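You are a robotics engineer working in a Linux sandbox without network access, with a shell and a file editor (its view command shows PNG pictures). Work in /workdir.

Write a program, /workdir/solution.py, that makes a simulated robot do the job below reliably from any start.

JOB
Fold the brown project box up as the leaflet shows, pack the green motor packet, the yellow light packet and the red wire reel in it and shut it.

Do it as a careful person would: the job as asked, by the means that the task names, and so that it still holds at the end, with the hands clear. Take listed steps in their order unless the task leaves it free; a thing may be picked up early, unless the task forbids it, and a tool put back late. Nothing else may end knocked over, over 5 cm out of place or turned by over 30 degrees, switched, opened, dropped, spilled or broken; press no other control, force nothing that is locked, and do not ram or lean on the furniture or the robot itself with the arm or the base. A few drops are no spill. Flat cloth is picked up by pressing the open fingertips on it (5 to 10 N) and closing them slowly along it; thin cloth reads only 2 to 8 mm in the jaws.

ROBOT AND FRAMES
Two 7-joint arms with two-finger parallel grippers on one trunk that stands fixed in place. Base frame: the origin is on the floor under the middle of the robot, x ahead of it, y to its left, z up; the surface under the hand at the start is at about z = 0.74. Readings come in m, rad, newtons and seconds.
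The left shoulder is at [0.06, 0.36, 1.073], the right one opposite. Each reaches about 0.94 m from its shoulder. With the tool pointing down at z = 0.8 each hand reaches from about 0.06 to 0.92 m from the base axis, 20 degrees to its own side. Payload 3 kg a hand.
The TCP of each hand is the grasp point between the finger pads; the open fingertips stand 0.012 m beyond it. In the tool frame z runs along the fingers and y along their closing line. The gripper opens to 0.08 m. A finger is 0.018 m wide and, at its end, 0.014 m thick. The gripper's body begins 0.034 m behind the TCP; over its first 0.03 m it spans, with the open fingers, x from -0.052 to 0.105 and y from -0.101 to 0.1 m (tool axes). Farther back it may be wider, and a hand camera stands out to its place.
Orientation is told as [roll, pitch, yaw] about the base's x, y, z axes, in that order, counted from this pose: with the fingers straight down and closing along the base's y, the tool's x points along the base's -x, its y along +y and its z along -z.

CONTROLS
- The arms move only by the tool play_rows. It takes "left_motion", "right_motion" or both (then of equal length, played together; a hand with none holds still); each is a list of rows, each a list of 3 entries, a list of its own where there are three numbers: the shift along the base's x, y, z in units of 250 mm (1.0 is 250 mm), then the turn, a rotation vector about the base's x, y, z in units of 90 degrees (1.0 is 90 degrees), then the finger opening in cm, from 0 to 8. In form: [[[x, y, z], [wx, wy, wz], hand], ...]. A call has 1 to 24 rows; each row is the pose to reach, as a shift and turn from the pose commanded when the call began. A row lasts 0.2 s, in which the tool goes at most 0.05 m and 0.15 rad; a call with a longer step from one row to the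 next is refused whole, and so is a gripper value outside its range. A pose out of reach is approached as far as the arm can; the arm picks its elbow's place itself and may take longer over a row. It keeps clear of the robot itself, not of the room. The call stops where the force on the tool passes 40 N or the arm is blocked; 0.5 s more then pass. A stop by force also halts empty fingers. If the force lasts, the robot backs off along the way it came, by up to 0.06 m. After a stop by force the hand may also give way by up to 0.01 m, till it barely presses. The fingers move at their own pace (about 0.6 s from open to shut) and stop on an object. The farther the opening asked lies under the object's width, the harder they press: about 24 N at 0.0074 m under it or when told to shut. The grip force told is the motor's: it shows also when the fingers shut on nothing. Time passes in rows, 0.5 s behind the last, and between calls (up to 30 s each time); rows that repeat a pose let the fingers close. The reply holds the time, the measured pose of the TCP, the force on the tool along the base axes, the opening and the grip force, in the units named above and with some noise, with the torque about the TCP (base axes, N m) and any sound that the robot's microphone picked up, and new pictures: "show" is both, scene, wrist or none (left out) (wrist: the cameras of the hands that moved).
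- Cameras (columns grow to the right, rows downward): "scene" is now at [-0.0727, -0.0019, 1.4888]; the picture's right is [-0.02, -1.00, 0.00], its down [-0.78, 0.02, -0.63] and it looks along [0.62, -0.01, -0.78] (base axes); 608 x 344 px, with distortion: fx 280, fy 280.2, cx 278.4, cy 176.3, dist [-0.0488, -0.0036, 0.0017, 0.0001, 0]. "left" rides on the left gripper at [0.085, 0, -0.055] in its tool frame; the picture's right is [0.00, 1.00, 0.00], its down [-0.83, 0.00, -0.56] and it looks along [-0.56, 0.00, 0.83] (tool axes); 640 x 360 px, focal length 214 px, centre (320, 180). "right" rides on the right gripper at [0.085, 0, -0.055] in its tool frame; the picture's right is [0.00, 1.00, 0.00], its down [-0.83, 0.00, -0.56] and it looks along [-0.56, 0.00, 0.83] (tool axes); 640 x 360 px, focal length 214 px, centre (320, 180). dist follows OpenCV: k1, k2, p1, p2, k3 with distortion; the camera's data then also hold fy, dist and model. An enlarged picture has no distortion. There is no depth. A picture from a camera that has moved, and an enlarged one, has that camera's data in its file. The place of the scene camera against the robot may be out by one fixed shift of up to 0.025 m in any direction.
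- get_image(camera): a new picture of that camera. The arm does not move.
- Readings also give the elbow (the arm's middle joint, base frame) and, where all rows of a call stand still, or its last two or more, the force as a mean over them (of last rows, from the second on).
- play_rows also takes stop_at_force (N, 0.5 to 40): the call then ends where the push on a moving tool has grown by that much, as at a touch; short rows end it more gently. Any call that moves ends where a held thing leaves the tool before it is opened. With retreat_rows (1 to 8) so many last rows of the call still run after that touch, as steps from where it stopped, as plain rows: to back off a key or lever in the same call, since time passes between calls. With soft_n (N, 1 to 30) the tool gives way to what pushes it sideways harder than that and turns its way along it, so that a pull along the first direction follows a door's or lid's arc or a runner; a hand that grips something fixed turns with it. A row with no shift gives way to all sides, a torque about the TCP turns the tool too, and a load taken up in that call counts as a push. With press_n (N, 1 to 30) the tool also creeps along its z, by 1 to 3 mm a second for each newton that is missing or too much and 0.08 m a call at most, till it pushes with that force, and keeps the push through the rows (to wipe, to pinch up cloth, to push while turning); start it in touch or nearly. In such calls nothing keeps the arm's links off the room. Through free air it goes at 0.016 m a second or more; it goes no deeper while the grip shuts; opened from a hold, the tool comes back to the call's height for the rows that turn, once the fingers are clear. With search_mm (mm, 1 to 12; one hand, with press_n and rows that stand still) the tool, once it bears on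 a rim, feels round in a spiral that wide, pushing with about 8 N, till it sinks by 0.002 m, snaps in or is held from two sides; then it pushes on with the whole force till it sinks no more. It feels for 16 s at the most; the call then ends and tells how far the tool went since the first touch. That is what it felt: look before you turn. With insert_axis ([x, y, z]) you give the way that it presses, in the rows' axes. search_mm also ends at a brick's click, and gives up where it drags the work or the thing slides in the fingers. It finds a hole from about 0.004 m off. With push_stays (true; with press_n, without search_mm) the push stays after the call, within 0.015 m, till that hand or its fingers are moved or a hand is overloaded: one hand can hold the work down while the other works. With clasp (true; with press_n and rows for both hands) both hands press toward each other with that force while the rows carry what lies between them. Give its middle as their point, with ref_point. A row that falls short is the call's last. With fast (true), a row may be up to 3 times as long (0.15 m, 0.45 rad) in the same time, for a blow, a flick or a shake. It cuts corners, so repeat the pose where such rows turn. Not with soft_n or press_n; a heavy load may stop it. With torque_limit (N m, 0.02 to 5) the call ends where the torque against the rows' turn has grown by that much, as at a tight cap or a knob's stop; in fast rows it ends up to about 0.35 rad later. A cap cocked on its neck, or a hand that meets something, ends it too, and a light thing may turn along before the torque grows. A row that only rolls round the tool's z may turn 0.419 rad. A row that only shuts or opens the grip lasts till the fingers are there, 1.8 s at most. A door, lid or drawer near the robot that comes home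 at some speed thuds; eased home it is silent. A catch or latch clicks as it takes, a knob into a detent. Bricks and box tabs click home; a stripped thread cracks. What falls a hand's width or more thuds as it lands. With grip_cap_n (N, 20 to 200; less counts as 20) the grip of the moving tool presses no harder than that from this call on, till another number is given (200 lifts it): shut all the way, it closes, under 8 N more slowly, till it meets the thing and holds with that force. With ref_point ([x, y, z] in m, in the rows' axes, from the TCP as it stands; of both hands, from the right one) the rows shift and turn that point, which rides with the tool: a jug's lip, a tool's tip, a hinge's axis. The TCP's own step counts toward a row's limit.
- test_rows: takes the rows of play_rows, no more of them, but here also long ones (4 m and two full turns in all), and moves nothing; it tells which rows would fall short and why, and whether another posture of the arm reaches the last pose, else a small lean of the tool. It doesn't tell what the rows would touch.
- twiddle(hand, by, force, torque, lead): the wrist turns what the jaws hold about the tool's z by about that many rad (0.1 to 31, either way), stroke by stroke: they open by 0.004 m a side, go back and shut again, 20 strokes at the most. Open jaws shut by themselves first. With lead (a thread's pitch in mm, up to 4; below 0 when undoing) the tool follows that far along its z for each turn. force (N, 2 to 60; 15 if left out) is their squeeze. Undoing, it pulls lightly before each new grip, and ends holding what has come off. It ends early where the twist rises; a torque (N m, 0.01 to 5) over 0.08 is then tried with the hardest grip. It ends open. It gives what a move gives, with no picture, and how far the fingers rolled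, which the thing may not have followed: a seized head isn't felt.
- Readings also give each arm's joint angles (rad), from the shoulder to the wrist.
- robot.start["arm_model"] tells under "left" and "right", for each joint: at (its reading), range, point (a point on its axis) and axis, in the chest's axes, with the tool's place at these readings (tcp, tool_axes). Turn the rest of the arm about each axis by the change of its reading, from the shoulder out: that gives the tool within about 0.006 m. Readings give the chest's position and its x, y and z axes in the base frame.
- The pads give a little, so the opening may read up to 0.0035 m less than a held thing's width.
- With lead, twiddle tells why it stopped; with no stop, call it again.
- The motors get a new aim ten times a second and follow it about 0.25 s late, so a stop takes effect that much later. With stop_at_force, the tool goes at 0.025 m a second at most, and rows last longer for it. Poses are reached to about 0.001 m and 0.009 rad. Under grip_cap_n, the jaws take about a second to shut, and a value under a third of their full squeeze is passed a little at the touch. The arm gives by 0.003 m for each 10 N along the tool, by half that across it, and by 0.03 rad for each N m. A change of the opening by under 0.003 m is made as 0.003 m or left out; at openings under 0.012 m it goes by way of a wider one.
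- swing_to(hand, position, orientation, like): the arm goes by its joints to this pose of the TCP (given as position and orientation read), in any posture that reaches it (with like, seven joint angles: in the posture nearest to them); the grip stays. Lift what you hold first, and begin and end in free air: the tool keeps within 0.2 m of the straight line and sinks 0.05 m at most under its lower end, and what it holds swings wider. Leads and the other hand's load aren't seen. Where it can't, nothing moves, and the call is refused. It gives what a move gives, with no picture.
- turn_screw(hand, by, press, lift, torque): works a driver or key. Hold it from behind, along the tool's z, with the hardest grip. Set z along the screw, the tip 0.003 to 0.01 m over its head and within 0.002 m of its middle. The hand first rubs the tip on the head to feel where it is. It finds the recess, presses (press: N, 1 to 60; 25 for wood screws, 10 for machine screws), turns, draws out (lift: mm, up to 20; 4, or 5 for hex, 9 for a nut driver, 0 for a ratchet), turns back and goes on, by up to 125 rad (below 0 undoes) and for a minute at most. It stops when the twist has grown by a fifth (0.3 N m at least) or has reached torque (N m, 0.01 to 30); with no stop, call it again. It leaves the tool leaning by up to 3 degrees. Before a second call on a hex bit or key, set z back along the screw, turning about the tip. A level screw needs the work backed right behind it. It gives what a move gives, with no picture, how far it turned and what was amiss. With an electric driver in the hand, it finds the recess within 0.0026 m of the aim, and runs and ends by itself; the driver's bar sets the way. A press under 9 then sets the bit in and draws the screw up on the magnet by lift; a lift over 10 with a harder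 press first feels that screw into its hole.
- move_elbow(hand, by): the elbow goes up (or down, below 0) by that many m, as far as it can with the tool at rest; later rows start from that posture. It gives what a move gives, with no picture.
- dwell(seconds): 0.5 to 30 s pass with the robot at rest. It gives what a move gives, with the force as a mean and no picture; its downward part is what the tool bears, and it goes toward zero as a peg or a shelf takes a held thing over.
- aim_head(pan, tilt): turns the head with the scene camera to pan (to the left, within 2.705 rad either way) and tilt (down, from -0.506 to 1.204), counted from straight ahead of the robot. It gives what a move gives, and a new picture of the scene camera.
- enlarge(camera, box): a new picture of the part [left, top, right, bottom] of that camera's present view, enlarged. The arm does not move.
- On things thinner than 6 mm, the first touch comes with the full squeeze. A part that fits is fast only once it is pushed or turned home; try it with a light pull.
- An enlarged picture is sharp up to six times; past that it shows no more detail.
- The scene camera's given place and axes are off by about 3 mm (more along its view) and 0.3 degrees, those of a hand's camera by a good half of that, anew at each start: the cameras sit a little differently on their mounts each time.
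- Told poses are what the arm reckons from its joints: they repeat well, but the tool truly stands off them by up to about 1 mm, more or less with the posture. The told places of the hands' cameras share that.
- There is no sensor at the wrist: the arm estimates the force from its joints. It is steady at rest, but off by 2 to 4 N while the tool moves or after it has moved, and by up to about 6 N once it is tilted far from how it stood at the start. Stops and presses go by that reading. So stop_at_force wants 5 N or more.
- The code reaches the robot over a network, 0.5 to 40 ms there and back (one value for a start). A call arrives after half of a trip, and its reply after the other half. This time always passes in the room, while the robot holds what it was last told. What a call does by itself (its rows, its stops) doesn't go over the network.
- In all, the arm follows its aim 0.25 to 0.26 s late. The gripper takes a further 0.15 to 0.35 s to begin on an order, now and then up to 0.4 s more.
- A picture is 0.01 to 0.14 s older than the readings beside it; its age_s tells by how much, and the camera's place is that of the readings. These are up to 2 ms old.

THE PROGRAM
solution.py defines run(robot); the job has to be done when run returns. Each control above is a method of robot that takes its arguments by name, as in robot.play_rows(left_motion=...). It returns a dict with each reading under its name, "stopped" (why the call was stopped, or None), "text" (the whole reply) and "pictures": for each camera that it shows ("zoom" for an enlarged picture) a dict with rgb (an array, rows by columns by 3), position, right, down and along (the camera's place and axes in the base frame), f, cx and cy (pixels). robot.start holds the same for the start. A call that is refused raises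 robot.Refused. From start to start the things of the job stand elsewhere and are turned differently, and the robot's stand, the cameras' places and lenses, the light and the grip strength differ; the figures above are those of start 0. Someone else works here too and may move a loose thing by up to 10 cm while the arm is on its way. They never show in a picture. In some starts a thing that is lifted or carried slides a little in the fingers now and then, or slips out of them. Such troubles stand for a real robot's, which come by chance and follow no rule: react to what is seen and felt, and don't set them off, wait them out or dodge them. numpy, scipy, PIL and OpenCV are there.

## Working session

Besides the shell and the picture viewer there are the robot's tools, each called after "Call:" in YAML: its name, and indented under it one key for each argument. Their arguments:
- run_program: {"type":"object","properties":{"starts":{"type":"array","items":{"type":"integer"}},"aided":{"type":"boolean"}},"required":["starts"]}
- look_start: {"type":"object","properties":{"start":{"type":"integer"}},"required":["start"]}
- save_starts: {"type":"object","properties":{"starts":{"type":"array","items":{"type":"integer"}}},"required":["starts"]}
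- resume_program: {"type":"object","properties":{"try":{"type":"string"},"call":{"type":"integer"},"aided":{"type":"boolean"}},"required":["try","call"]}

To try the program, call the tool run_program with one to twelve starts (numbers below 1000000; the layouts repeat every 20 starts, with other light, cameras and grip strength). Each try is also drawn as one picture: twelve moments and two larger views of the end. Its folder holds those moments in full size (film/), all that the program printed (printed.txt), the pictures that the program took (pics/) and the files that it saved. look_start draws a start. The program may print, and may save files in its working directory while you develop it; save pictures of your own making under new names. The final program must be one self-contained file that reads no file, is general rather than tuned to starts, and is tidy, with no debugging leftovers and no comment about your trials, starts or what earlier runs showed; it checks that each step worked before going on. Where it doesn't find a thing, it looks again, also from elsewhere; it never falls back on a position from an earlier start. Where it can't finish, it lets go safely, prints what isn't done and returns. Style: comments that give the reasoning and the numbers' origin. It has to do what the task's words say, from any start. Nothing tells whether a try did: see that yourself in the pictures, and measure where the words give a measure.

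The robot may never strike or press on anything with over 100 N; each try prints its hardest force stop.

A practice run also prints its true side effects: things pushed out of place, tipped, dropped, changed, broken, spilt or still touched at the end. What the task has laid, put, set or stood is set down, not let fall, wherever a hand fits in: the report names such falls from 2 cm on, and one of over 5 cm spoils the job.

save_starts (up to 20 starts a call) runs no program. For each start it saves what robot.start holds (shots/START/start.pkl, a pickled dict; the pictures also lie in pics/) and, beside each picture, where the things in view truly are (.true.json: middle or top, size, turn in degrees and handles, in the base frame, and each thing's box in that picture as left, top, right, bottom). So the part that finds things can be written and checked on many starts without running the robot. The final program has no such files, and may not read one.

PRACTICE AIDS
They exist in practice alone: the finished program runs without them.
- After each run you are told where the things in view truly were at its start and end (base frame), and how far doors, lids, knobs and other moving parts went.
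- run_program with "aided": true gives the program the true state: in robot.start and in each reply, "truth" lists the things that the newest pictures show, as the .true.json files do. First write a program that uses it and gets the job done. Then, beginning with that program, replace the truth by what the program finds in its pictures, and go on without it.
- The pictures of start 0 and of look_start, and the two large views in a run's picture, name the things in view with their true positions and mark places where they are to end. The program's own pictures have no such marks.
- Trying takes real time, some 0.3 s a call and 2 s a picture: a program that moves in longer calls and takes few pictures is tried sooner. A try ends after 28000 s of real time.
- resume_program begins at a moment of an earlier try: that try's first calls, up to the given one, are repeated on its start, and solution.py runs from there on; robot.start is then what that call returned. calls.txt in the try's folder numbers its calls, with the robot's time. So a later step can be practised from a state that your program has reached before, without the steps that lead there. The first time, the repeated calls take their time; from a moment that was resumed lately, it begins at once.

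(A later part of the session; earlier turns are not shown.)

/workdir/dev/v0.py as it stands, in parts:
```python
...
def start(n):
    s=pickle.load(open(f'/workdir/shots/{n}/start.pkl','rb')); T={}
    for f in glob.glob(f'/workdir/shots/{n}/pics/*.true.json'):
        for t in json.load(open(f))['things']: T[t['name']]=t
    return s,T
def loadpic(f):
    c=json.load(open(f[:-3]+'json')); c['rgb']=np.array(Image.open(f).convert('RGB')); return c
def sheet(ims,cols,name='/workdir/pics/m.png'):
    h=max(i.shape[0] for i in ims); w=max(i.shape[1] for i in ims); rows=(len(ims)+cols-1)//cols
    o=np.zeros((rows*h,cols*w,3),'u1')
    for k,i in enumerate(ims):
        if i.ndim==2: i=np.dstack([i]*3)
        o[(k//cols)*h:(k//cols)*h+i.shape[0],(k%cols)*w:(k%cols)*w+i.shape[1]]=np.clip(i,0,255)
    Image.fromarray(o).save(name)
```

```bash
cd /workdir; cat dev/steps.py; for f in t1 t2 shut59; do echo "--- $f"; cat dev/$f.py; done
```

```text
CX = {'left': -90, 'right': 90}     # closing line along X, camera away from the other hand
def rest(hand, F): return F.pose(-40, 330 if hand == 'left' else -290, 200, CX[hand], 80)
def item(g, name):
    t = g.truth[name]; return np.array(t['centre']) * 1000, t['yaw'], np.array(t['size']) * 1000
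def carry(g, hand, name, to, yaw):
    c, a, size = item(g, name); T = Frame(0, 0, 740, 0)
    a = wrap(2 * a, 2 * yaw) / 2 if size[0] > size[1] + 5 else yaw
    q = T.pose(c[0], c[1], 5, a, 70)
    g.go(**{hand: g.way(hand, q, 740 + 80) + [q]})
    g.go(**{hand: [q._replace(o=size[1] - 7)]})
    g.travel(740 + 50, **{hand: T.pose(to[0], to[1], 8, yaw, size[1] - 7)})
    g.go(**{hand: [T.pose(to[0], to[1], 5, yaw, size[1] - 7)] * 2 + [T.pose(to[0], to[1], 5, yaw, 70)] * 4 + [T.pose(to[0], to[1], 80, yaw, 70)]})
def hold(g, hand, x, y, lean=0, o=80, n=22, high=90, yaw=None, z0=3):
    q = g.F.pose(x, y, z0, CX[hand] if yaw is None else yaw, o, ly=lean, ref=(0, HW * np.sign(lean)))
    g.go(**{hand: [moved(g.cmd[hand], z=z) for z in (2, 5, 10)] + [moved(g.cmd[hand], z=20)]})
    if np.linalg.norm(g.pose(hand).p - g.cmd[hand].p) > 2: print('resync'); g.sync(hand)
    g.go(**{hand: g.way(hand, moved(q, z=10), 740 + high) + [moved(q, z=z) for z in (4, 2, 0, -2, -4, -6, -7)] + [moved(q, z=-7)]})
    for k in range(3):
        f = g.force(hand)[2]
        if 'DRY' in globals() or abs(f - n) < 3: break
        print('hold', f); g.go(**{hand: [moved(g.cmd[hand], z=np.clip((f - n) / 3, -3, 3))] * 2})
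    anchor(g, hand)
ITEMS = {'green motor packet': 'left', 'yellow light packet': 'left', 'red wire reel': 'right'}
def park(g, W):
    mid = W.point(0, 44)[:2]
    for name, hand in ITEMS.items():
        c = item(g, name)[0][:2]
        if np.linalg.norm(c - mid) > 265: continue
        others = [item(g, n)[0][:2] for n in ITEMS if n != name]
        S = [mid + [x, y] for x in range(-100, 151, 10) for y in range(-330, 331, 10) if np.hypot(x, y) > 275 and all(np.linalg.norm(mid + [x, y] - o) > 95 for o in others)]
        to = min(S, key=lambda p: np.linalg.norm(p - c))
        carry(g, hand, name, to, CX[hand] / 90 * 0)
        g.truth[name]['centre'] = [to[0] / 1000, to[1] / 1000, 0.75]
def slide(g, to):
    F = g.F; turn = wrap(to.yaw - F.yaw); k = 1 if turn > 0 else -1
    def at(t, x, z):
        G = Frame(*(F.c + (to.c - F.c) * (1 - (1 - t) ** 2)), F.yaw + turn * t)
        return {h: G.pose(s * (x + TH), 25 + 10 * w, z, CX[h], ly=12 * w, ref=(0, HW * w)) for h, s, w in (('left', -k, 1), ('right', k, -1))}
    g.go(**{h: g.way(h, q, 740 + 90) + [moved(q, z=-5)] for h, q in at(0, 143, 8).items()})
    g.go(**{h: [at(0, x, z)[h] for x, z in ((139, 1), (135, 0.3), (132, 0.3), (130, 0.3), (128, 0.3))] for h in CX}); g.rep('squeezed')
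    n = int(np.ceil(max(abs(turn) / 7, np.linalg.norm(to.c - F.c) / 12, 2)))
    W = [at(0, 128, 2), at(0, 128, 4)] + [at(t, 128, 4) for t in np.arange(1, n + 1) / n] + [at(1, 128, 4), at(1, 128, 2), at(1, 128, 1)]
    g.go(**{h: [w[h] for w in W] for h in CX}); g.rep('turned')
    g.go(**{h: [at(1, 132, 1)[h], at(1, 138, 2)[h], at(1, 138, 70)[h], moved(at(1, 138, 90)[h], y=-CX[h] * 1.0)] for h in CX}); g.F = to
    g.travel(830, left=to.pose(0, 200, 90, -90, 80), right=to.pose(0, -160, 90, 90, 0))
def polar(a, r, n=1.5): return r * cosd(a) + n * sind(a), 1.5 + r * sind(a) - n * cosd(a)
def lift_way(L, d, top=40):
    A = np.array([a for a in (3, 7, 12, 18, 25, 32, 40, 48, 56) if a <= top])
    return [((L - d) * cosd(a), (L - d / 2) * sind(a)) for a in A]
def follow(g):
    if 'DRY' not in globals(): return g.box()
    # the blank goes with the hand that holds it
    hand, q0, F0 = g.anchor; q = g.pose(hand); a = np.degrees(rv(q.R @ q0.R.T)[2])
    c = q.p + rz(a) @ (F0.c - q0.p); g.F = Frame(c[0], c[1], F0.c[2], F0.yaw + a)
def anchor(g, hand): g.anchor = (hand, g.pose(hand), g.F)
def side(g, s, y=15, lean=15, d=6, last=165):
    P = lambda u, z: g.F.pose(s * (89 + u), y, z, 90, 0, ly=-lean, ref=(-s * TH, -HW))
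    L = 42
    g.go(right=g.way('right', P(L + 8, 6), 740 + 62) + [P(L + 7, 2.5), P(L + 5, 0.7), P(L + 2, 0.2), P(L, 0.2), P(L - 2, 0.2), P(L - 4, 0.2), P(L - d, 0.2)]); follow(g)
    g.go(right=[P(*w) for w in lift_way(L, d - 1) + [(L + 1, 23), (L + 5, 12), (L + 4, 4), (L + 2, 2)]]); follow(g)
    g.go(right=[P(L - 3, 2), P(L - 6, 3)] + [P(L * cosd(a) - 4, L * sind(a) - 9) for a in (25, 37, 50, 62)] + [P(8, 31)] + [P(*polar(a, 32)) for a in (95, 110, 125, 138, 148, 154, 160, last)]); g.wait(12); g.rep('over')
    g.go(right=[P(*polar(a, 32)) for a in (120, 95)] + [P(25, 34), P(35, 60)]); g.rep('back'); follow(g)
def ear(g, s, w=-1, hand='right', pinch=15, z=7, r=40):
    # the outer finger goes round the ear's hinge, low down
    def P(a, out=0, o=20):
        e, n = np.array([-sind(a), w * cosd(a)]), np.array([cosd(a), w * sind(a)])
        x, y = np.array([91, 53 * w]) + r * e + (1.5 + out + TH / 2 * abs(cosd(a)) + HW * abs(sind(a))) * n
        return g.F.pose(s * (x - TH / 2 - o / 2), y, z, CX[hand], o)
    Q = lambda x, y, z, o: g.F.pose(s * (x + o / 2), w * y, z, CX[hand], o)
    first = [P(0, out=30, o=50), P(0, out=12, o=50), P(0, o=50), P(15, o=44), P(30, o=36), P(45, o=28)] + [P(a) for a in (60, 78, 96, 114, 128)]
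    g.go(**{hand: g.way(hand, first[0], 740 + 62) + first[1:]})
    g.go(**{hand: [P(100), Q(30, 75, 12, 20), Q(35, 102, 20, 40), Q(58, 104, 24, 56), Q(58, 85, 24, 56), Q(58, 65, 24, 56), Q(56, 45, 24, 56), Q(60, 26, 24, 50), Q(66, 25, 24, 36), Q(70, 25, 24, 20), Q(70, 25, 24, 20)]}); g.wait(6); g.rep('pinch')
    g.go(**{hand: [Q(60, 28, 24, 30), Q(50, 45, 24, 41), Q(48, 70, 24, 46), Q(48, 70, 60, 46)]}); g.rep('free')
FR = ['front wall', 'wall top', 'inner wall', 'left front ear', 'left side', 'right side']
def curl(fw, beta, r):
    d = lambda a: np.array([-cosd(a), sind(a)])
    return np.array([-56.6, 1.5]) + 43 * d(fw) + 6.9 * d(fw + .56 * beta) + r * d(fw + beta) + 1.5 * d(fw + beta - 90)
def front_up(g, d=5):
    P = lambda u, z, roll=0: g.F.pose(0, -56.6 - u, z, 0, 0, ly=-roll, ref=(0, TH))
    L = 88.4
    g.go(right=g.way('right', P(L + 8, 6), 740 + 70) + [P(L + 7, 2.5), P(L + 5, 0.7), P(L + 2, 0.2), P(L, 0.2), P(L - 2, 0.2), P(L - 4, 0.2), P(L - d, 0.2)]); follow(g)
    g.go(right=[P((L - 5 + min(a, 15) / 8) * cosd(a), (L - 4) * sind(a), max(0, a - 15) / 2) for a in (2, 4, 7, 11, 15, 20, 26, 32, 39)]); g.wait(4)
    g.go(right=[P(L - 4, 45, 10), P(L + 8, 35, 6), P(L + 8, 8), P(L + 4, 2)])
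    A = ((5, 81), (12, 80), (20, 79), (30, 77), (42, 74), (54, 71), (66, 68), (78, 66), (90, 64))
    g.go(right=[P(L - 3, 1.5), P(L - 6, 2)] + [P(R * cosd(a), R * sind(a), min(a / 1.5, 12 + a / 4)) for a, R in A]); g.wait(6); g.rep('up')
    g.go(right=[P(45, 60, 28), P(80, 55, 20)]); g.rep('off'); follow(g)
def front_roll(g, o=40, r=29):
    P = lambda y, z, roll=0, ref=TH: g.F.pose(0, y, z, 0, o, ly=-roll, ref=(0, o / 2 + ref))
    g.go(right=[P(*curl(a, b, r), 22) for a, b in ((30, 10), (45, 12), (60, 14), (72, 16), (82, 20))])
    g.trace('right', [P(*curl(a, b, r), 22) for a, b in ((88, 30), (90, 45), (90, 58))], FR)
    A = ((-27, 59, 22), (-24, 54, 22), (-23, 49, 22), (-23, 44, 22), (-24, 39, 22), (-26, 34, 22))
    g.trace('right', [P(*a, 0) for a in A], FR, A)
    g.zoom('b1', g.F.point(0, -20, 30), 150)
    g.go(left=[moved(g.cmd['left'], z=z) for z in (1.5, 3, 6, 10)] + [moved(g.cmd['left'], y=40, z=60), moved(g.cmd['left'], y=120, z=90)]); g.rep('unheld')
    Q = lambda o, z, roll=0: g.F.pose(0, -58.1, z - o * sind(roll), 0, o, ly=-roll, ref=(0, -o / 2))
    A = ((32, 29, 12), (29, 23, 3), (24, 17, 0), (16, 14, 0), (12, 14, 0), (6, 14, 0), (6, 14, 0))
    g.trace('right', [Q(*a) for a in A], FR, A)
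    g.go(right=[g.F.pose(0, -53, 14, 0, 40)] * 4 + [g.F.pose(0, -53, 80, 0, 40), g.F.pose(0, -153, 120, 0, 40)]); g.rep('free')

def feel(g, hand, P0, L, high=62, out=8):
    """Finds the table and the card's edge by touch; returns the pose maker corrected for both."""
    q = P0(L + out, 0)
    g.go(**{hand: g.way(hand, moved(q, z=14), 740 + high) + [moved(q, z=z) for z in (8, 5, 3.5, 2.5, 1.5, 0.5, -0.5, -1.5, -2.5)]})
    dz = g.pose(hand).p[2] - q.p[2] if 'DRY' not in globals() else 0
    e = P0(1, 0).p - P0(0, 0).p; du = 0
    P = lambda u, z: moved(P0(u + du, z), z=dz)
    g.go(**{hand: [P(L + out, 0), P(L + out, 0.7)] + [P(u, 0.5) for u in np.arange(L + out - 3, L + 2, -3)] + [P(L + u, 0.3) for u in (2, 0, -2, -4, -6)]})
    for k in range(3):
        lag = (g.pose(hand).p - g.cmd[hand].p) @ e if 'DRY' not in globals() else 4.4
        print('  dz %.1f du %.1f lag %.1f F %.1f' % (dz, du, lag, g.force(hand) @ e))
        if abs(lag - 4.4) < .9: break
        d0 = du; du += np.clip((lag - 4.4) / .73, -5, 5); g.go(**{hand: [P(L - 6 + (d0 - du) * t, 0.3) for t in (.5, 0)]})
    return P
def flap(g, hand, P, L, last, wait=11, high=62):
    r = L - 10
    P = feel(g, hand, P, L, high)
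    g.go(**{hand: [P(L * cosd(a) - d, (L - 2) * sind(a)) for a, d in ((3, 6), (7, 6.5), (12, 7.5), (18, 8.5), (25, 9.5), (32, 9.5), (40, 8.5), (46, 7.5))]}); g.rep('lifted')
    g.go(**{hand: [P(*w) for w in [(L + 1, L * .6), (L + 5, 12), (L + 4, 4), (L + 2, 2), (L - 3, 2), (L - 6, 3)]] + [P(L * cosd(a) - 4, L * sind(a) - 9) for a in (25, 37, 50, 62)] + [P(7, r - 1)] + [P(*polar(a, r)) for a in (95, 110, 125, 138, 148, 154, 160, 166, 172) if a < last] + [P(*polar(last, r))]}); g.wait(wait); g.rep('over')
    g.go(**{hand: [P(*polar(a, r)) for a in (120, 95) if a < last] + [P(25, r + 2), P(35, 60)]}); g.rep('back'); follow(g)
def wing(g, s, last, y=179, lean=24):
    flap(g, 'left', lambda u, z: g.F.pose(s * (84.7 + u), y, z, -90, 0, ly=lean, ref=(-s * TH, HW)), 35.3, last)

def lid_flap(g, x=40):
    flap(g, 'left', lambda u, z: g.F.pose(x, 202.7 + u, z, 0, 0, lx=15, ly=np.clip(z - 3, 0, 20), ref=(HW, -TH)), 34.6, 105, wait=2)
LID = ['back wall', 'lid', 'lid flap', 'left lid wing', 'right lid wing']
def d2(a): return np.array([cosd(a), sind(a)])
def behind(g, y, z, lean=28, x=0): return g.F.pose(x, y, z, -90, 40, ly=lean, ref=(0, -HW))
def on_chord(g, R, a): return behind(g, *([56.6, 1.5] + R * d2(a)))
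def on_lid(g, r, th, lean=28, x=0): return behind(g, *([56, 44.5] + r * d2(th) + (1.5 + 2 * HW * max(0, sind(th + lean - 180))) * d2(th - 90)), lean, x)
def lid_up(g):
    P = lambda u, z, roll=0: g.F.pose(0, 56.6 + u, z, 0, 0, ly=roll, ref=(0, -TH)); L = 147.6
    g.go(left=g.way('left', P(L + 35, 14), 740 + 62) + [P(L + 32, 6), P(L + 26, 3), P(L + 20, 1.5), P(L + 14, 1), P(L + 8, 1), P(L + 4, 1), P(L, 1), P(L - 2, 1), P(L - 4, 1)]); g.rep('touch')
    g.go(left=[P((L - 5) * cosd(a), (L - 5) * sind(a), min(30, a)) for a in (1, 2, 4, 7, 11, 15, 20, 26, 32, 39, 46)]); g.rep('lifted')
    g.wait(3)
    g.go(left=[P(L + 5, 80, 30), P(L + 40, 60, 25)]); g.rep('rest')
    g.go(left=g.way('left', behind(g, 235, 12), 740 + 55) + [on_chord(g, *a) for a in ((150, 4), (138, 5), (130, 12), (125, 25), (122, 40), (118, 55), (112, 70), (104, 85))] + [on_lid(g, 50, t) for t in (100, 110, 120)]); g.wait(4); g.rep('upright')
    g.go(left=[on_chord(g, *a) for a in ((104, 85), (112, 70), (120, 50), (150, 45))]); g.rep('rest')
def shut(g):
    g.go(left=[on_chord(g, *a) for a in ((120, 50), (112, 70), (104, 85))] + [on_lid(g, 55, t) for t in (100, 110, 118)]); g.rep('118')
    q = g.cmd['right']
    g.go(right=[moved(q, z=4), moved(q, z=8), moved(q, y=-8, z=11), moved(q, y=-50, z=20)]); g.rep('free')
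    T = ((52, 126), (49, 134), (46, 142), (43, 150))
    g.trace('left', [on_lid(g, *t) for t in T], LID, T)
    def tuck(th, ph, r): return g.F.pose(0, *([56, 44.5] + 103.1 * d2(th) + r * d2(th + ph) + 1.5 * d2(th + ph - 90)), 90, 60, ly=-30, ref=(0, HW))
    g.go(right=[moved(tuck(150, 35, 30), y=-25, z=5), tuck(150, 35, 30)])
    for th, ph, r in ((150, 55, 29), (150, 70, 28), (151, 85, 27), (153, 97, 26), (156, 107, 25), (160, 107, 22), (164, 106, 17), (168, 102, 11)):
        g.go(left=on_lid(g, 43, th), right=tuck(th, ph, r)); g.rep('tuck %d %d' % (th, ph))
    g.zoom('a2', g.F.point(0, 0, 40), 150)
    g.go(right=[moved(g.cmd['right'], y=-y, z=z) for y, z in ((8, 1), (20, 3), (100, 20))]); g.rep('let')
    T = ((46, 172, 20), (50, 176, 10), (54, 180, 0), (54, 183, 0))
    g.trace('left', [on_lid(g, *t) for t in T], LID, T)
    g.wait(10)
    g.go(left=[moved(g.cmd['left'], z=z) for z in (3, 10, 40, 80)]); g.rep('off'); g.wait(10)
    g.go(left=moved(g.cmd['left'], y=200))
    g.zoom('a4', g.F.point(0, 0, 40), 150); g.rep('end')
--- t1
def main(g):
    m = g.F.point(0, 44)
    W = Frame(m[0] - 60, m[1] - 44, 740, 0)
    park(g, W)
    slide(g, W)
    g.zoom('a0', W.point(0, 40)); g.box(); g.rep('slid')
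    hold(g, 'left', 0, 112, lean=22)
    g.zoom('a1', W.point(0, 40)); g.box(); g.rep('held')
    side(g, 1)
    side(g, -1)
    ear(g, 1)
    g.zoom('a2', W.point(0, 40)); g.rep('ear')
--- t2
def main(g):
    if 'DRY' in globals():
        hold(g, 'left', 0, 112, lean=22)
    anchor(g, 'left')
    side(g, 1); side(g, -1)
    ear(g, -1); follow(g); ear(g, 1); follow(g)
    g.go(right=g.way('right', g.F.pose(0, -160, 70, 0), 810))
    hold(g, 'left', 0, 30, lean=17, high=50)
    g.box(); anchor(g, 'left'); g.rep('held')
    front_up(g)
    hold(g, 'left', 0, 82, lean=28, high=25); g.box(); anchor(g, 'left'); g.rep('held')
    g.zoom('a1', g.F.point(0, -20, 30), 150)
    front_roll(g)
    g.zoom('b2', g.F.point(0, -20, 30), 150); g.rep('end')
--- shut59
def span(g, r, th, roll=37, o=62, x=-22):
    y, z = [56, 44.5] + r * d2(th) + 1.5 * d2(th - 90)
    return g.F.pose(x, y, z, 0, o, ly=roll, ref=(0, -o / 2 - TH * np.clip((180 - th - roll) / 4, 0, 1)))
def clamp(g, th, roll=37, o=62): return span(g, (56.5 - o * cosd(roll) - 56 - 1.5 * sind(th)) / cosd(th), th, roll, o)
def tuck(g, th, ph, r, lean=25, x=36): return g.F.pose(x, *([56, 44.5] + 103.1 * d2(th) + r * d2(th + ph) + 1.5 * d2(th + ph - 90)), 90, 80, ly=-lean, ref=(0, HW))
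def main(g):
    hold(g, 'right', 0, -54, lean=-45, z0=46, high=60); g.box(); anchor(g, 'right'); g.rep('held')
    P = lambda y, z: g.F.pose(-22, y, z, 0, 62, ly=35, ref=(0, -31 - TH))
    g.go(left=[moved(g.cmd['left'], y=60)] + g.way('left', P(170, 100), 0) + [P(130, 108), P(100, 122), P(75, 128), span(g, 82, 100), span(g, 76, 110)]); g.rep('110')
    T = ((70, 118), (66, 126), (63, 134), (62, 141))
    g.trace('left', [span(g, *t) for t in T] + [clamp(g, 147)], LID); g.wait(5)
    q = g.cmd['right']
    g.go(right=[moved(q, z=3), moved(q, z=6), moved(q, y=-3, z=9), moved(q, y=-20, z=12), moved(q, y=-45, z=25)]); g.rep('free')
    g.go(right=[moved(tuck(g, 147, 35, 30, 30), y=-20, z=3), tuck(g, 147, 35, 28)])
    C = lambda y, z: g.F.pose(36, y, z, 90, 80, ly=-25, ref=(0, HW))
    for th, y, z in ((148, -57, 90), (148, -53, 86), (149, -48, 80), (150, -43, 76), (152, -39.5, 72), (157, -39, 63), (162, -39.5, 56), (166, -41, 55), (169, -44, 55)):
        g.go(left=clamp(g, th + 1), right=C(y, z)); g.rep('tuck %d' % th)
    g.zoom('a2', g.F.point(0, 0, 40), 150)
    g.go(right=[moved(g.cmd['right'], y=-y, z=z) for y, z in ((8, 1), (20, 3), (100, 20))]); g.rep('let')
    T = ((174, 30, 68), (177, 25, 74), (180, 20, 80), (183, 20, 80))
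    g.trace('left', [clamp(g, *t) for t in T], LID, T)
    g.wait(10)
    g.go(left=[moved(g.cmd['left'], y=z / 5, z=z) for z in (3, 10, 40, 80)]); g.rep('off'); g.wait(10)
    g.go(left=moved(g.cmd['left'], y=200))
    g.zoom('a4', g.F.point(0, 0, 40), 150); g.rep('end')
```

```bash
cd /workdir; cat dev/dry.py dev/mk dev/mont.py dev/v0.py dev/v2.py dev/v3.py; ls runs | tr '\n' ' '; ls runs/059_start0
```

```text
# offline run of solution.py with a perfect robot: prints the least gap between the hands and the least height of hand body/camera
import sys, json, glob, pickle, numpy as np
from scipy.spatial import cKDTree
from scipy.spatial.transform import Rotation as Rot
DOWN=np.diag([-1.,1,-1])
def boxpts(x0,x1,y0,y1,w0,w1,d=7):
    g=[np.linspace(a,b,max(2,int((b-a)/d)+1)) for a,b in((x0,x1),(y0,y1),(w0,w1))]
    P=np.array(np.meshgrid(*g,indexing='ij')).reshape(3,-1).T
    k=np.zeros(len(P),bool)
    for i in range(3): k|=(P[:,i]==g[i][0])|(P[:,i]==g[i][-1])
    return P[k]
def cyl(r,w0,w1): return np.array([[r*np.cos(a),r*np.sin(a),w] for a in np.linspace(0,6.28,36) for w in np.arange(w0,w1+1,10)])
BODY=np.vstack([boxpts(-20,20,-102,102,46,70),boxpts(-29,29,-102,102,70,110),boxpts(-52,-29,-13,13,57,93),cyl(44,120,170),cyl(50,180,290)]+
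   [[[x,y,w] for x,w in((77,75),(96,68),(110,81),(90,94),(93,80),(60,100),(45,105)) for y in(-14,0,14)]])
def hand(o):
    f=np.vstack([boxpts(-8.7,8.7,o/2,o/2+14,0,18),boxpts(-9,9,o/2+5,o/2+20,18,30),boxpts(-10.5,10.5,o/2+5,o/2+26,30,46)])
    return np.vstack([f,f*[1,-1,1]])
def fk(m,q):
    R=np.eye(3); t=np.zeros(3); P=[]; A=[]
    for p,a,d in zip(np.array(m['point']),np.array(m['axis']),np.array(q)-m['at']):
        P.append(R@p+t); A.append(R@a); Q=Rot.from_rotvec(a*d).as_matrix(); t=t+R@(p-Q@p); R=R@Q
    z=np.array([0,0,1.073])
    return R@m['tcp']+t+z,R@np.array(m['tool_axes']).T,np.array(P)+z,np.array(A)
def ik(m,q,p,R):
    lo,hi=np.array(m['range']).T
    for it in range(12):
        p1,R1,P,A=fk(m,q); e=np.r_[p-p1,Rot.from_matrix(R@R1.T).as_rotvec()]
        if np.abs(e).max()<2e-4: break
        J=np.vstack([np.cross(A,p1-P).T,A.T]); Ji=J.T@np.linalg.inv(J@J.T+1e-5*np.eye(6)); q=np.clip(q+Ji@e+(it==0)*(np.eye(7)-Ji@J)@np.array([0,0,-.3*q[2],0,0,0,0]),lo,hi)
    return q,np.abs(e).max(),min((q-lo).min(),(hi-q).min()),int(np.argmin(np.minimum(q-lo,hi-q)))+1
def caps(m,q,h):
    _,_,P,A=fk(m,q); P=P*1000; s=A[5]*(1 if h=='right' else -1); W=P[5]; f=(W-P[3])/np.linalg.norm(W-P[3]); C=[]
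    for a,b,r in((W+85*s,W+85*s-130*f,42),(W+50*s,W-20*s,52),(P[3],W-200*f,65),(W-200*f,W+85*s-130*f,45)):
        C+=[np.r_[a+(b-a)*t,r] for t in np.linspace(0,1,6)]
    return np.array(C)
class Dry:
    class Refused(Exception): pass
    def __init__(s,start,box=None):
        s.start=pickle.load(open(f'/workdir/shots/{start}/start.pkl','rb')); T={}
        for f in glob.glob(f'/workdir/shots/{start}/pics/*.true.json'):
            for t in json.load(open(f))['things']: T[t['name']]=t
        if box: T['brown project box'].update(centre=[box[0],box[1],.741],yaw=box[2])
        s.start['truth']=list(T.values()); s.r=dict(s.start); s.r.update(stopped=None,text=''); s.n=0; s.t=0
        s.st={h:[np.array(s.start[h+'_position']),Rot.from_euler('xyz',s.start[h+'_orientation']).as_matrix()@DOWN,80] for h in('left','right')}
        s.m=s.start['arm_model']; s.q={h:np.array(s.m[h]['at']) for h in s.m}
    def pts(s,h,q):
        p,R,o=q; T=lambda P:p*1000+(np.c_[P[:,:2],12-P[:,2]])@R.T
        return T(BODY),T(hand(o))
    def play_rows(s,left_motion=None,right_motion=None,**kw):
        M={h:m for h,m in(('left',left_motion),('right',right_motion)) if m}; q0={h:list(s.st[h]) for h in s.st}; s.n+=1
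        tip=(999,0); gap=(999,0); low=999; ag=(999,0); lim=(9,'')
        for i in range(len(next(iter(M.values())))):
            for h,m in M.items():
                q=[q0[h][0]+np.array(m[i][0])*.25,Rot.from_rotvec(np.array(m[i][1])*np.pi/2).as_matrix()@q0[h][1],m[i][2]*10]
                if not kw.get('fast') and np.linalg.norm(q[0]-s.st[h][0])>.0501: print('  !! long row',s.n)
                s.st[h]=q; s.q[h],e,mg,j=ik(s.m[h],s.q[h],q[0],q[1]); lim=min(lim,(mg-(e>.002),h+str(j)))
            A,B=s.pts('left',s.st['left']),s.pts('right',s.st['right'])
            d=cKDTree(np.vstack(A)).query(np.vstack(B),distance_upper_bound=60)[0].min(); gap=min(gap,(d,i)); low=min(low,A[0][:,2].min()-740,B[0][:,2].min()-740)
            tip=min(tip,(float(min(A[1][:,2].min(),B[1][:,2].min())-740),i))
            CA,CB=caps(s.m['left'],s.q['left'],'left'),caps(s.m['right'],s.q['right'],'right')
            d=min((np.linalg.norm(CA[:,None,:3]-CB[None,:,:3],axis=2)-CA[:,3:]-CB[:,3]).min(),(cKDTree(B[0]).query(CA[:,:3])[0]-CA[:,3]).min(),(cKDTree(A[0]).query(CB[:,:3])[0]-CB[:,3]).min()); ag=min(ag,(d,i))
            s.t+=.2
        s.t+=.5
        if tip[0]<-.3 and not -4.2<tip[0]<-3.8: print('[!!%d tip %.1f r%d]'%(s.n,*tip),end=' ')
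        if gap[0]<30 or low<6 or ag[0]<0 or lim[0]<.1: gap=(float(gap[0]),gap[1]); ag=(float(ag[0]),ag[1]); low=float(low); lim=(float(lim[0]),lim[1]); print('[!%d'%s.n+(' gap %.0f r%d'%gap)*(gap[0]<30)+(' arms %.0f r%d'%ag)*(ag[0]<0)+(' low %.0f'%low)*(low<6)+(' lim %.2f %s'%lim)*(lim[0]<.1)+']',end=' ')
        for h in s.st:
            s.r[h+'_position']=s.st[h][0]; s.r[h+'_orientation']=Rot.from_matrix(s.st[h][1]@DOWN).as_euler('xyz'); s.r[h+'_opening']=s.st[h][2]/1000
        return dict(s.r)
    def get_image(s,camera): s.n+=1; return dict(s.r)
    def enlarge(s,**k): s.n+=1; r=dict(s.r); r['pictures']={'zoom':s.start['pictures']['scene']}; return r
    def dwell(s,**k): return dict(s.r)
if __name__=='__main__':
    import os; os.chdir('/tmp'); ns={'DRY':True}; exec(open('/workdir/solution.py').read(),ns)
    d=Dry(0,(float(os.environ.get('BX',.5)),float(os.environ.get('BY',-.04)),float(os.environ.get('BA',0))))
    if '-v' not in sys.argv: ns['Rig'].rep=lambda s,t:print(t,s.n,end='; ')
    ns['run'](d); print('\ntime %.0f'%d.t)
#!/bin/sh
cd /workdir/dev; cat core.py steps.py $1.py > ../solution.py; [ "$2" = n ] || python3 dry.py $2
import sys, glob, os
from PIL import Image, ImageDraw
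# usage: mont.py run_number cols [scale] names...   (names may be globs; default: all pngs saved by program)
run=sorted(glob.glob(f'/workdir/runs/{int(sys.argv[1]):03d}_*'))[-1]
cols=int(sys.argv[2]); sc=float(sys.argv[3])
fs=[]
for n in sys.argv[4:] or ['*']:
    fs+=[f for f in sorted(glob.glob(f'{run}/{n}.png')) if not f.endswith('film.png')]
ims=[Image.open(f).convert('RGB') for f in fs]
W,H=int(ims[0].size[0]*sc),int(ims[0].size[1]*sc)
rows=(len(ims)+cols-1)//cols
o=Image.new('RGB',(cols*W,rows*H))
for i,(m,f) in enumerate(zip(ims,fs)):
    m=m.resize((W,H),Image.LANCZOS).point(lambda v:int(255*(v/255)**0.8)); ImageDraw.Draw(m).text((4,4),os.path.basename(f)[:-4],fill=(255,255,0))
    o.paste(m,((i%cols)*W,(i//cols)*H))
o.save('/workdir/pics/m.png'); print(run,len(ims),o.size)
import pickle, glob, json, numpy as np, cv2
from PIL import Image
def start(n):
    s=pickle.load(open(f'/workdir/shots/{n}/start.pkl','rb')); T={}
    for f in glob.glob(f'/workdir/shots/{n}/pics/*.true.json'):
        for t in json.load(open(f))['things']: T[t['name']]=t
    return s,T
def loadpic(f):
    c=json.load(open(f[:-3]+'json')); c['rgb']=np.array(Image.open(f).convert('RGB')); return c
def sheet(ims,cols,name='/workdir/pics/m.png'):
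    h=max(i.shape[0] for i in ims); w=max(i.shape[1] for i in ims); rows=(len(ims)+cols-1)//cols
    o=np.zeros((rows*h,cols*w,3),'u1')
    for k,i in enumerate(ims):
        if i.ndim==2: i=np.dstack([i]*3)
        o[(k//cols)*h:(k//cols)*h+i.shape[0],(k%cols)*w:(k%cols)*w+i.shape[1]]=np.clip(i,0,255)
    Image.fromarray(o).save(name)
exec(open('/workdir/dev/v0.py').read())
import time
for f in('a_base','b_view','c_model'): exec(open(f'/workdir/src/{f}.py').read())
np.set_printoptions(precision=2,suppress=True,linewidth=200)
v=View(loadpic('/workdir/runs/025_start0/pics/025_zoom.png'),np.zeros(6))
t=time.time()
x,ok=align([(v,v.brown,lambda x:np.r_[x[3]*v.axes[:,2],0,0,0])],lambda x:box_solids(Frame(*x[:3]),{}),[529,-45,0,0],[30,30,10,20],[25,15,8,4,3]); print(x,ok.mean(),len(ok),time.time()-t)
F=Frame(*x[:3]); sc=3.6
Y,X=np.meshgrid(np.arange(250,-160,-1/sc),np.arange(145,-145,-1/sc))
im=np.nan_to_num(v.sample(v.rgb,v.project(F.place(np.stack([X,Y,X*0+3],-1)))))*1.6
im=np.clip(im,0,255).astype('u1').copy()
for n,p in PANELS.items():
    cv2.polylines(im,[np.round(np.c_[(250-p[3][:,1])*sc,(145-p[3][:,0])*sc]).astype('i4')],True,(0,255,255),1)
sheet([im],1)
exec(open('/workdir/dev/v0.py').read())
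import time
for f in('a_base','b_view','c_model','d_find'): exec(open(f'/workdir/src/{f}.py').read())
np.set_printoptions(precision=1,suppress=True,linewidth=200)
ims=[]
for n in range(20):
    s,T=start(n); v=View(s['pictures']['scene'],np.zeros(6)); t=time.time()
    top=TopView(v); F,sc=top.blank()
    x,ok=align([(v,v.brown,lambda x:np.r_[x[3]*v.axes[:,2],0,0,0])],lambda x:box_solids(Frame(*x[:3]),{}),[*F.c[:2],F.yaw,0],[30,30,10,15],[15,10,8],.12)
    b=T['brown project box']; e=x[:2]-np.array(b['centre'][:2])*1e3; F=Frame(*x[:3])
    out='%2d %.2f %.2f e%s z%.0f yaw %.1f'%(n,sc,ok.mean(),e,x[3],wrap(x[2]-b['yaw'])); sp=[]
    for it in ITEMS:
        f=find_item(v,it,F.point(0,44),480); t=T[it.name]
        if f is None: out+=' | none'; continue
        sp.append(f.frame.c); out+=' | %s %.0f %d'%(f.frame.c[:2]-np.array(t['centre'][:2])*1e3-e,wrap(2*(f.frame.yaw-t['yaw']))/2*(it.size[0]>50),f.size[2])
    top=TopView(v); r=top.room(F,sp); m=F.point(0,44); c=top.cell(m); col=np.flatnonzero(r[:,c[1]]>0)
    print(out,'| table x %.0f..%.0f'%(120+4*col[0]-e[0],120+4*col[-1]-e[0]),'mid %.0f'%(m[0]-e[0]-120-4*col[0]+e[0]))
    im=np.dstack([(r>0)*60+r*.7,top.bare*120,top.cover(F)*200])[::-1,::-1]; ims.append(im)
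sheet(ims,5)
002_start0 003_start0 004_start0 005_start0 006_start0 007_start0 008_start0 009_start0 010_start0 011_start0 012_start0 013_start0 014_start0 015_start0 016_start0 017_start0 018_start0 019_start0 020_start0 021_start0 022_start0 023_start0 023_start9 024_start0 024_start9 025_start0 026_start0 027_start0 028_start0 029_start0 030_start0 031_start0 032_start0 033_start0 034_start0 035_start0 036_start0 037_start0 038_start0 039_start0 040_start0 041_start0 042_start0 043_start0 044_start0 045_start0 046_start0 047_start0 048_start0 049_start0 050_start0 051_start0 052_start0 053_start0 054_start0 055_start0 056_start0 057_start0 058_start0 059_start0 a2.png
a4.png
calls.txt
film
film.png
pics
printed.txt
solution.py
```

View /workdir/start0/pics/000_scene.png

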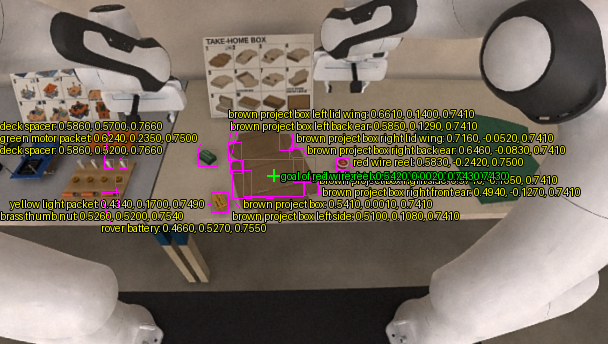

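```bash
cd /workdir; ls pics runs/002_start0 runs/002_start0/pics; cat runs/059_start0/calls.txt | tail -5; cat runs/059_start0/printed.txt | tail -30
```

```text
pics:
all.png
blank.png
leaf.png
leaf4.png
m.png

runs/002_start0:
blank.png
calls.txt
film
film.png
l1.png
l2.png
l3.png
l4.png
leaf.png
pics
printed.txt
solution.py

runs/002_start0/pics:
000_left.json
000_left.png
000_right.json
000_right.png
000_scene.json
000_scene.png
001_zoom.json
001_zoom.png
002_zoom.json
002_zoom.png
003_zoom.json
003_zoom.png
004_zoom.json
004_zoom.png
005_zoom.json
005_zoom.png
006_zoom.json
006_zoom.png
180 411.0 s dwell
181 412.6 s play_rows
182 423.2 s dwell
183 424.8 s play_rows
184 424.9 s enlarge
resync
hold 18.8
held #3 box 0,0,2 y-1 t0 BW=46 LLiW=93 Li=11 LiF=54 RLiW=97 | l -1,173,103 o40 F -1,-1,-2 | r 0,-48,52 o80 F -1,-1,22
110 #5 box 0,0,2 y-1 t0 BW=90 LLiW=93 Li=19 LiF=54 RLiW=97 | l -21,68,89 o62 F -1,1,-2 | r 1,-47,52 o80 F -2,0,24
  0 -22,61,80 | 91 27 54 93 97 | F -2,3,0 
  1 -22,55,73 | 91 34 54 93 97 | F -2,3,1 
  2 -22,51,65 | 91 42 54 93 97 | F -2,1,2 
  3 -21,41,62 | 91 49 54 93 97 | F -2,3,-1 t3
  4 -21,34,60 | 91 56 54 93 97 | F -1,3,0 t2
free #12 box 1,-3,1 y-1 t0 BW=91 LLiW=93 Li=54 LiF=54 RLiW=97 | l -21,33,60 o62 F -1,1,0 | r 0,-93,70 o80 F 1,1,1
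tuck 148 #14 box 1,-5,1 y-1 t0 BW=90 LLiW=93 Li=55 LiF=67 RLiW=97 | l -21,33,57 o62 F -1,3,0 | r 36,-65,87 o80 F 2,0,2
tuck 148 #15 box 1,-5,1 y-1 t0 BW=90 LLiW=93 Li=55 LiF=79 RLiW=97 | l -21,34,58 o62 F -1,3,1 | r 36,-61,83 o80 F 1,-2,1
tuck 149 #16 box 1,-4,1 y-1 t0 BW=90 LLiW=93 Li=57 LiF=90 RLiW=97 | l -21,33,56 o62 F 0,2,0 | r 36,-57,77 o80 F 1,-1,1
tuck 150 #17 box 1,-2,1 y-1 t0 BW=89 LLiW=93 Li=59 LiF=98 RLiW=97 | l -21,34,56 o62 F -1,6,0 | r 36,-52,73 o80 F 0,-4,2
tuck 152 #18 box 1,1,1 y0 t0 BW=90 LLiW=93 Li=62 LiF=101 RLiW=97 | l -20,34,54 o62 F 0,5,0 | r 37,-49,69 o80 F 1,-4,4
tuck 157 #19 box 1,1,1 y0 t0 BW=89 LLiW=93 Li=67 LiF=107 RLiW=97 | l -21,34,49 o63 F -2,6,3 | r 37,-48,60 o80 F 1,-3,2
tuck 162 #20 box 1,1,1 y0 t0 BW=89 LLiW=93 Li=72 LiF=107 RLiW=97 | l -20,34,45 o63 F -1,6,2 | r 36,-48,52 o80 F 0,-4,2
tuck 166 #21 box 1,1,1 y0 t0 BW=87 LLiW=93 Li=79 LiF=99 RLiW=97 | l -20,35,40 o63 F 0,8,1 | r 36,-50,52 o80 F 1,-4,2
tuck 169 #22 box 1,0,1 y0 t0 BW=86 LLiW=93 Li=82 LiF=92 RLiW=96 | l -21,34,38 o63 F 0,4,4 | r 36,-52,52 o80 F 0,0,1
let #25 box 0,-1,1 y0 t0 BW=86 LLiW=93 Li=83 LiF=92 RLiW=96 | l -21,33,37 o63 F 1,3,3 | r 38,-152,72 o80 F 0,2,1
  (174, 30, 68) -21,28,35 | 86 87 90 93 96 | F -2,2,-1 
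  (177, 25, 74) -21,24,35 | 87 89 90 93 96 | F -1,2,-1 
  (180, 20, 80) -21,20,32 | 87 94 86 93 96 | F 0,2,-1 
  (183, 20, 80) -21,20,29 | 87 96 84 93 96 | F 0,2,-1 
off #31 box -1,-19,1 y0 t0 BW=87 LLiW=93 Li=96 LiF=83 RLiW=96 | l -22,36,108 o80 F -2,1,0 | r 38,-151,72 o80 F 1,1,0
end #34 box -1,-19,1 y0 t0 BW=87 LLiW=93 Li=96 LiF=83 RLiW=96 | l -25,236,109 o80 F 0,1,-4 | r 38,-151,72 o80 F 1,0,0
```

View /workdir/pics/leaf4.png

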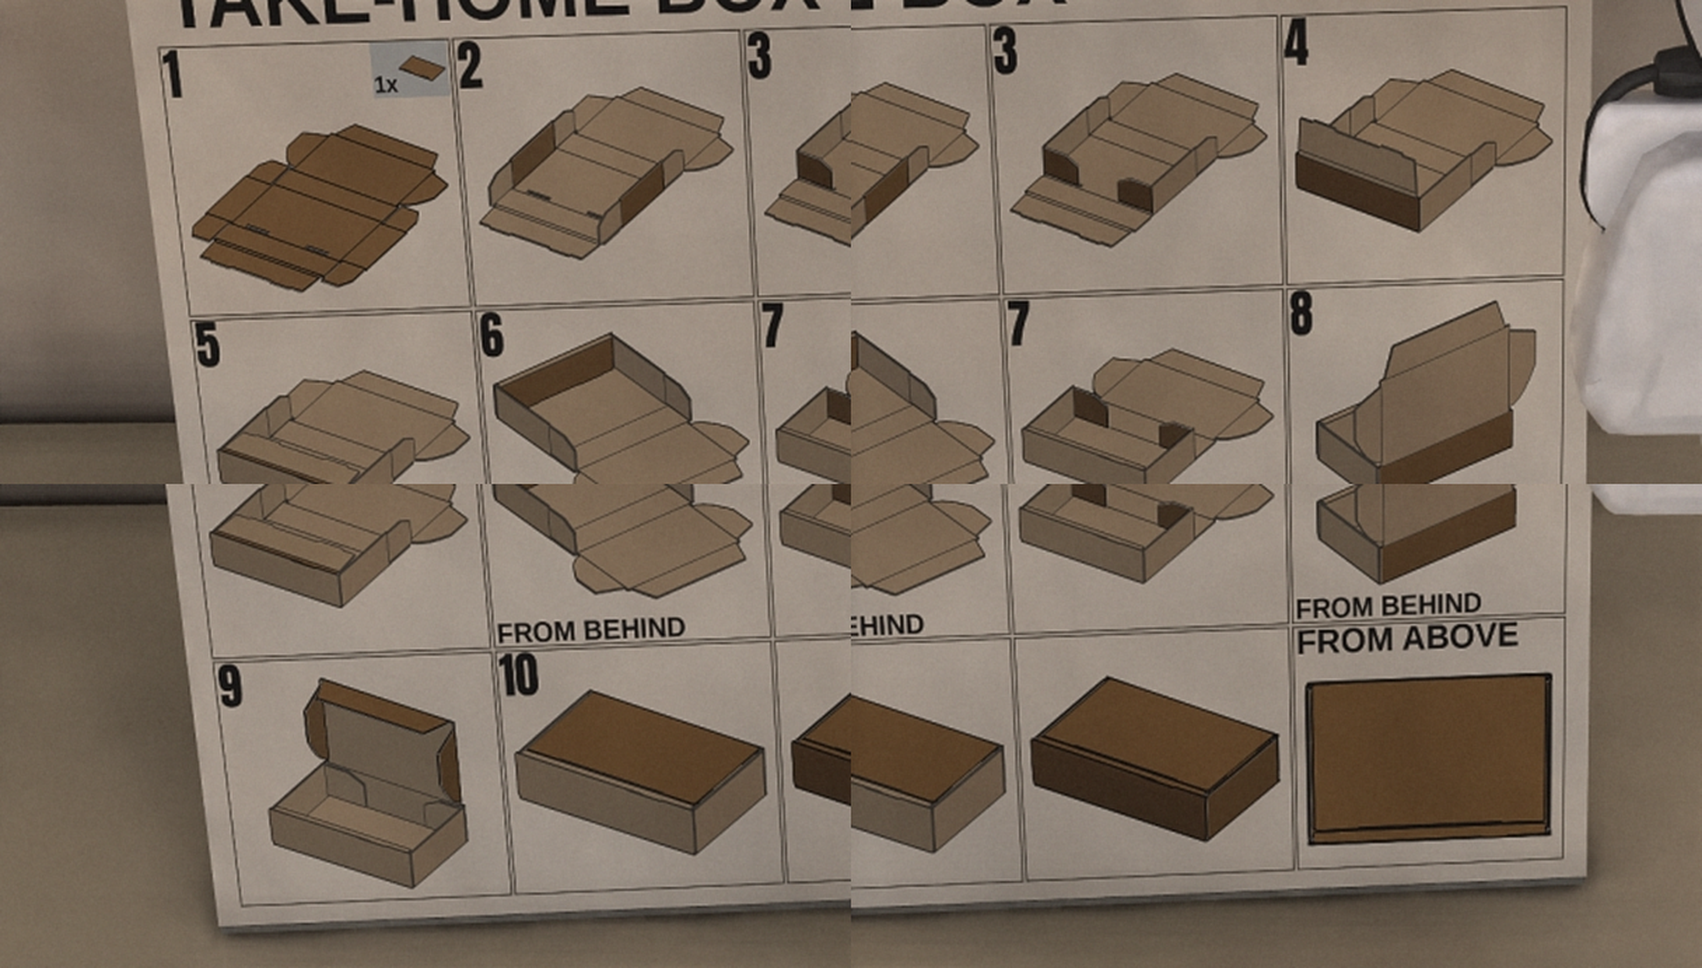

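View /workdir/runs/059_start0/a4.png

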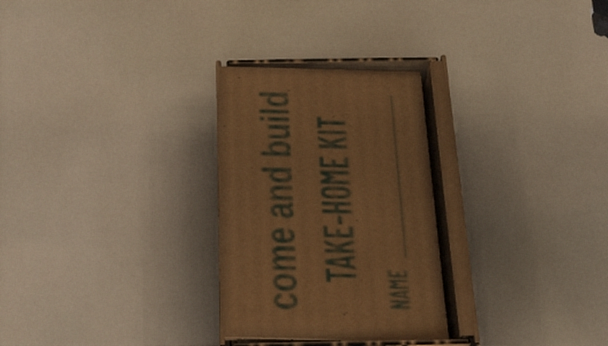

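```bash
cd /workdir; for r in 025 030 036 040 043 047 048 049 051 052 053 056 059; do echo $r: $(ls runs/${r}_start0/pics/*.png | xargs -n1 basename | tr '\n' ' '); done; cat runs/040_start0/pics/*zoom.json | head -c 700; python3 - <<E
exec(open('dev/v0.py').read())
print([round(start(n)[1]['brown project box']['centre'][2],4) for n in range(20)])
print([np.round(start(n)[0]['pictures']['scene']['position'],3).tolist() for n in range(4)])
print(start(0)[0].keys())
E
```

```text
025: 000_left.png 000_right.png 000_scene.png 025_zoom.png 030_zoom.png 049_zoom.png
030: 059_scene.png 060_zoom.png 070_zoom.png 079_zoom.png 087_zoom.png
036: 032_zoom.png 080_scene.png 081_zoom.png 092_zoom.png 095_zoom.png
040: 095_scene.png 096_zoom.png 099_zoom.png
043: 026_zoom.png 029_right.png 031_right.png 033_right.png 036_right.png 038_right.png 040_right.png 043_right.png 045_right.png 047_right.png
047:
048: 142_scene.png 143_zoom.png 156_zoom.png
049: 177_scene.png 178_zoom.png 197_zoom.png
051: 215_scene.png 216_zoom.png 223_zoom.png 227_zoom.png
052: 145_zoom.png 150_scene.png 151_zoom.png
053: 146_zoom.png 188_scene.png 189_zoom.png
056: 218_scene.png 219_zoom.png 230_zoom.png
059: 220_scene.png 221_zoom.png 232_zoom.png
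{"position": [-0.0734, -0.0019, 1.4888], "right": [-0.021, -0.9998, 0.0], "down": [-0.7801, 0.0164, -0.6254], "along": [0.6253, -0.0132, -0.7803], "f": 1894.7, "cx": 235.0, "cy": 218.9, "age_s": 0.028}{"position": [-0.0727, -0.0019, 1.4888], "right": [-0.021, -0.9998, 0.0], "down": [-0.7804, 0.0164, -0.6251], "along": [0.6249, -0.0132, -0.7806], "f": 1128.6, "cx": 334.1, "cy": 200.6, "age_s": 0.022}[0.741, 0.741, 0.741, 0.741, 0.741, 0.741, 0.741, 0.741, 0.741, 0.741, 0.741, 0.741, 0.741, 0.741, 0.741, 0.741, 0.741, 0.741, 0.741, 0.741]
[[-0.073, -0.002, 1.489], [-0.07, 0.0, 1.493], [-0.078, -0.006, 1.483], [-0.073, 0.002, 1.488]]
dict_keys(['stopped', 'text', 'time_s', 'left_position', 'left_orientation', 'left_contact_force', 'left_ft_torque', 'left_opening', 'left_grip_force', 'left_joint angles', 'left_elbow', 'right_position', 'right_orientation', 'right_contact_force', 'right_ft_torque', 'right_opening', 'right_grip_force', 'right_joint angles', 'right_elbow', 'chest position', 'chest axes', 'head pan, tilt', 'pictures', 'arm_model'])ls: cannot access 'runs/047_start0/pics/*.png': No such file or directory
basename: missing operand
Try 'basename --help' for more information.
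```

```bash
cd /workdir; python3 - <<E
exec(open('dev/v0.py').read())
fs=['025_start0/pics/030','025_start0/pics/049','036_start0/pics/032','036_start0/pics/081','040_start0/pics/099','048_start0/pics/156','051_start0/pics/216','053_start0/pics/189','059_start0/pics/221']
sheet([255*(loadpic('runs/%s_zoom.png'%f)['rgb']/255)**.8 for f in fs],3)
E
```

```text
(no output)
```

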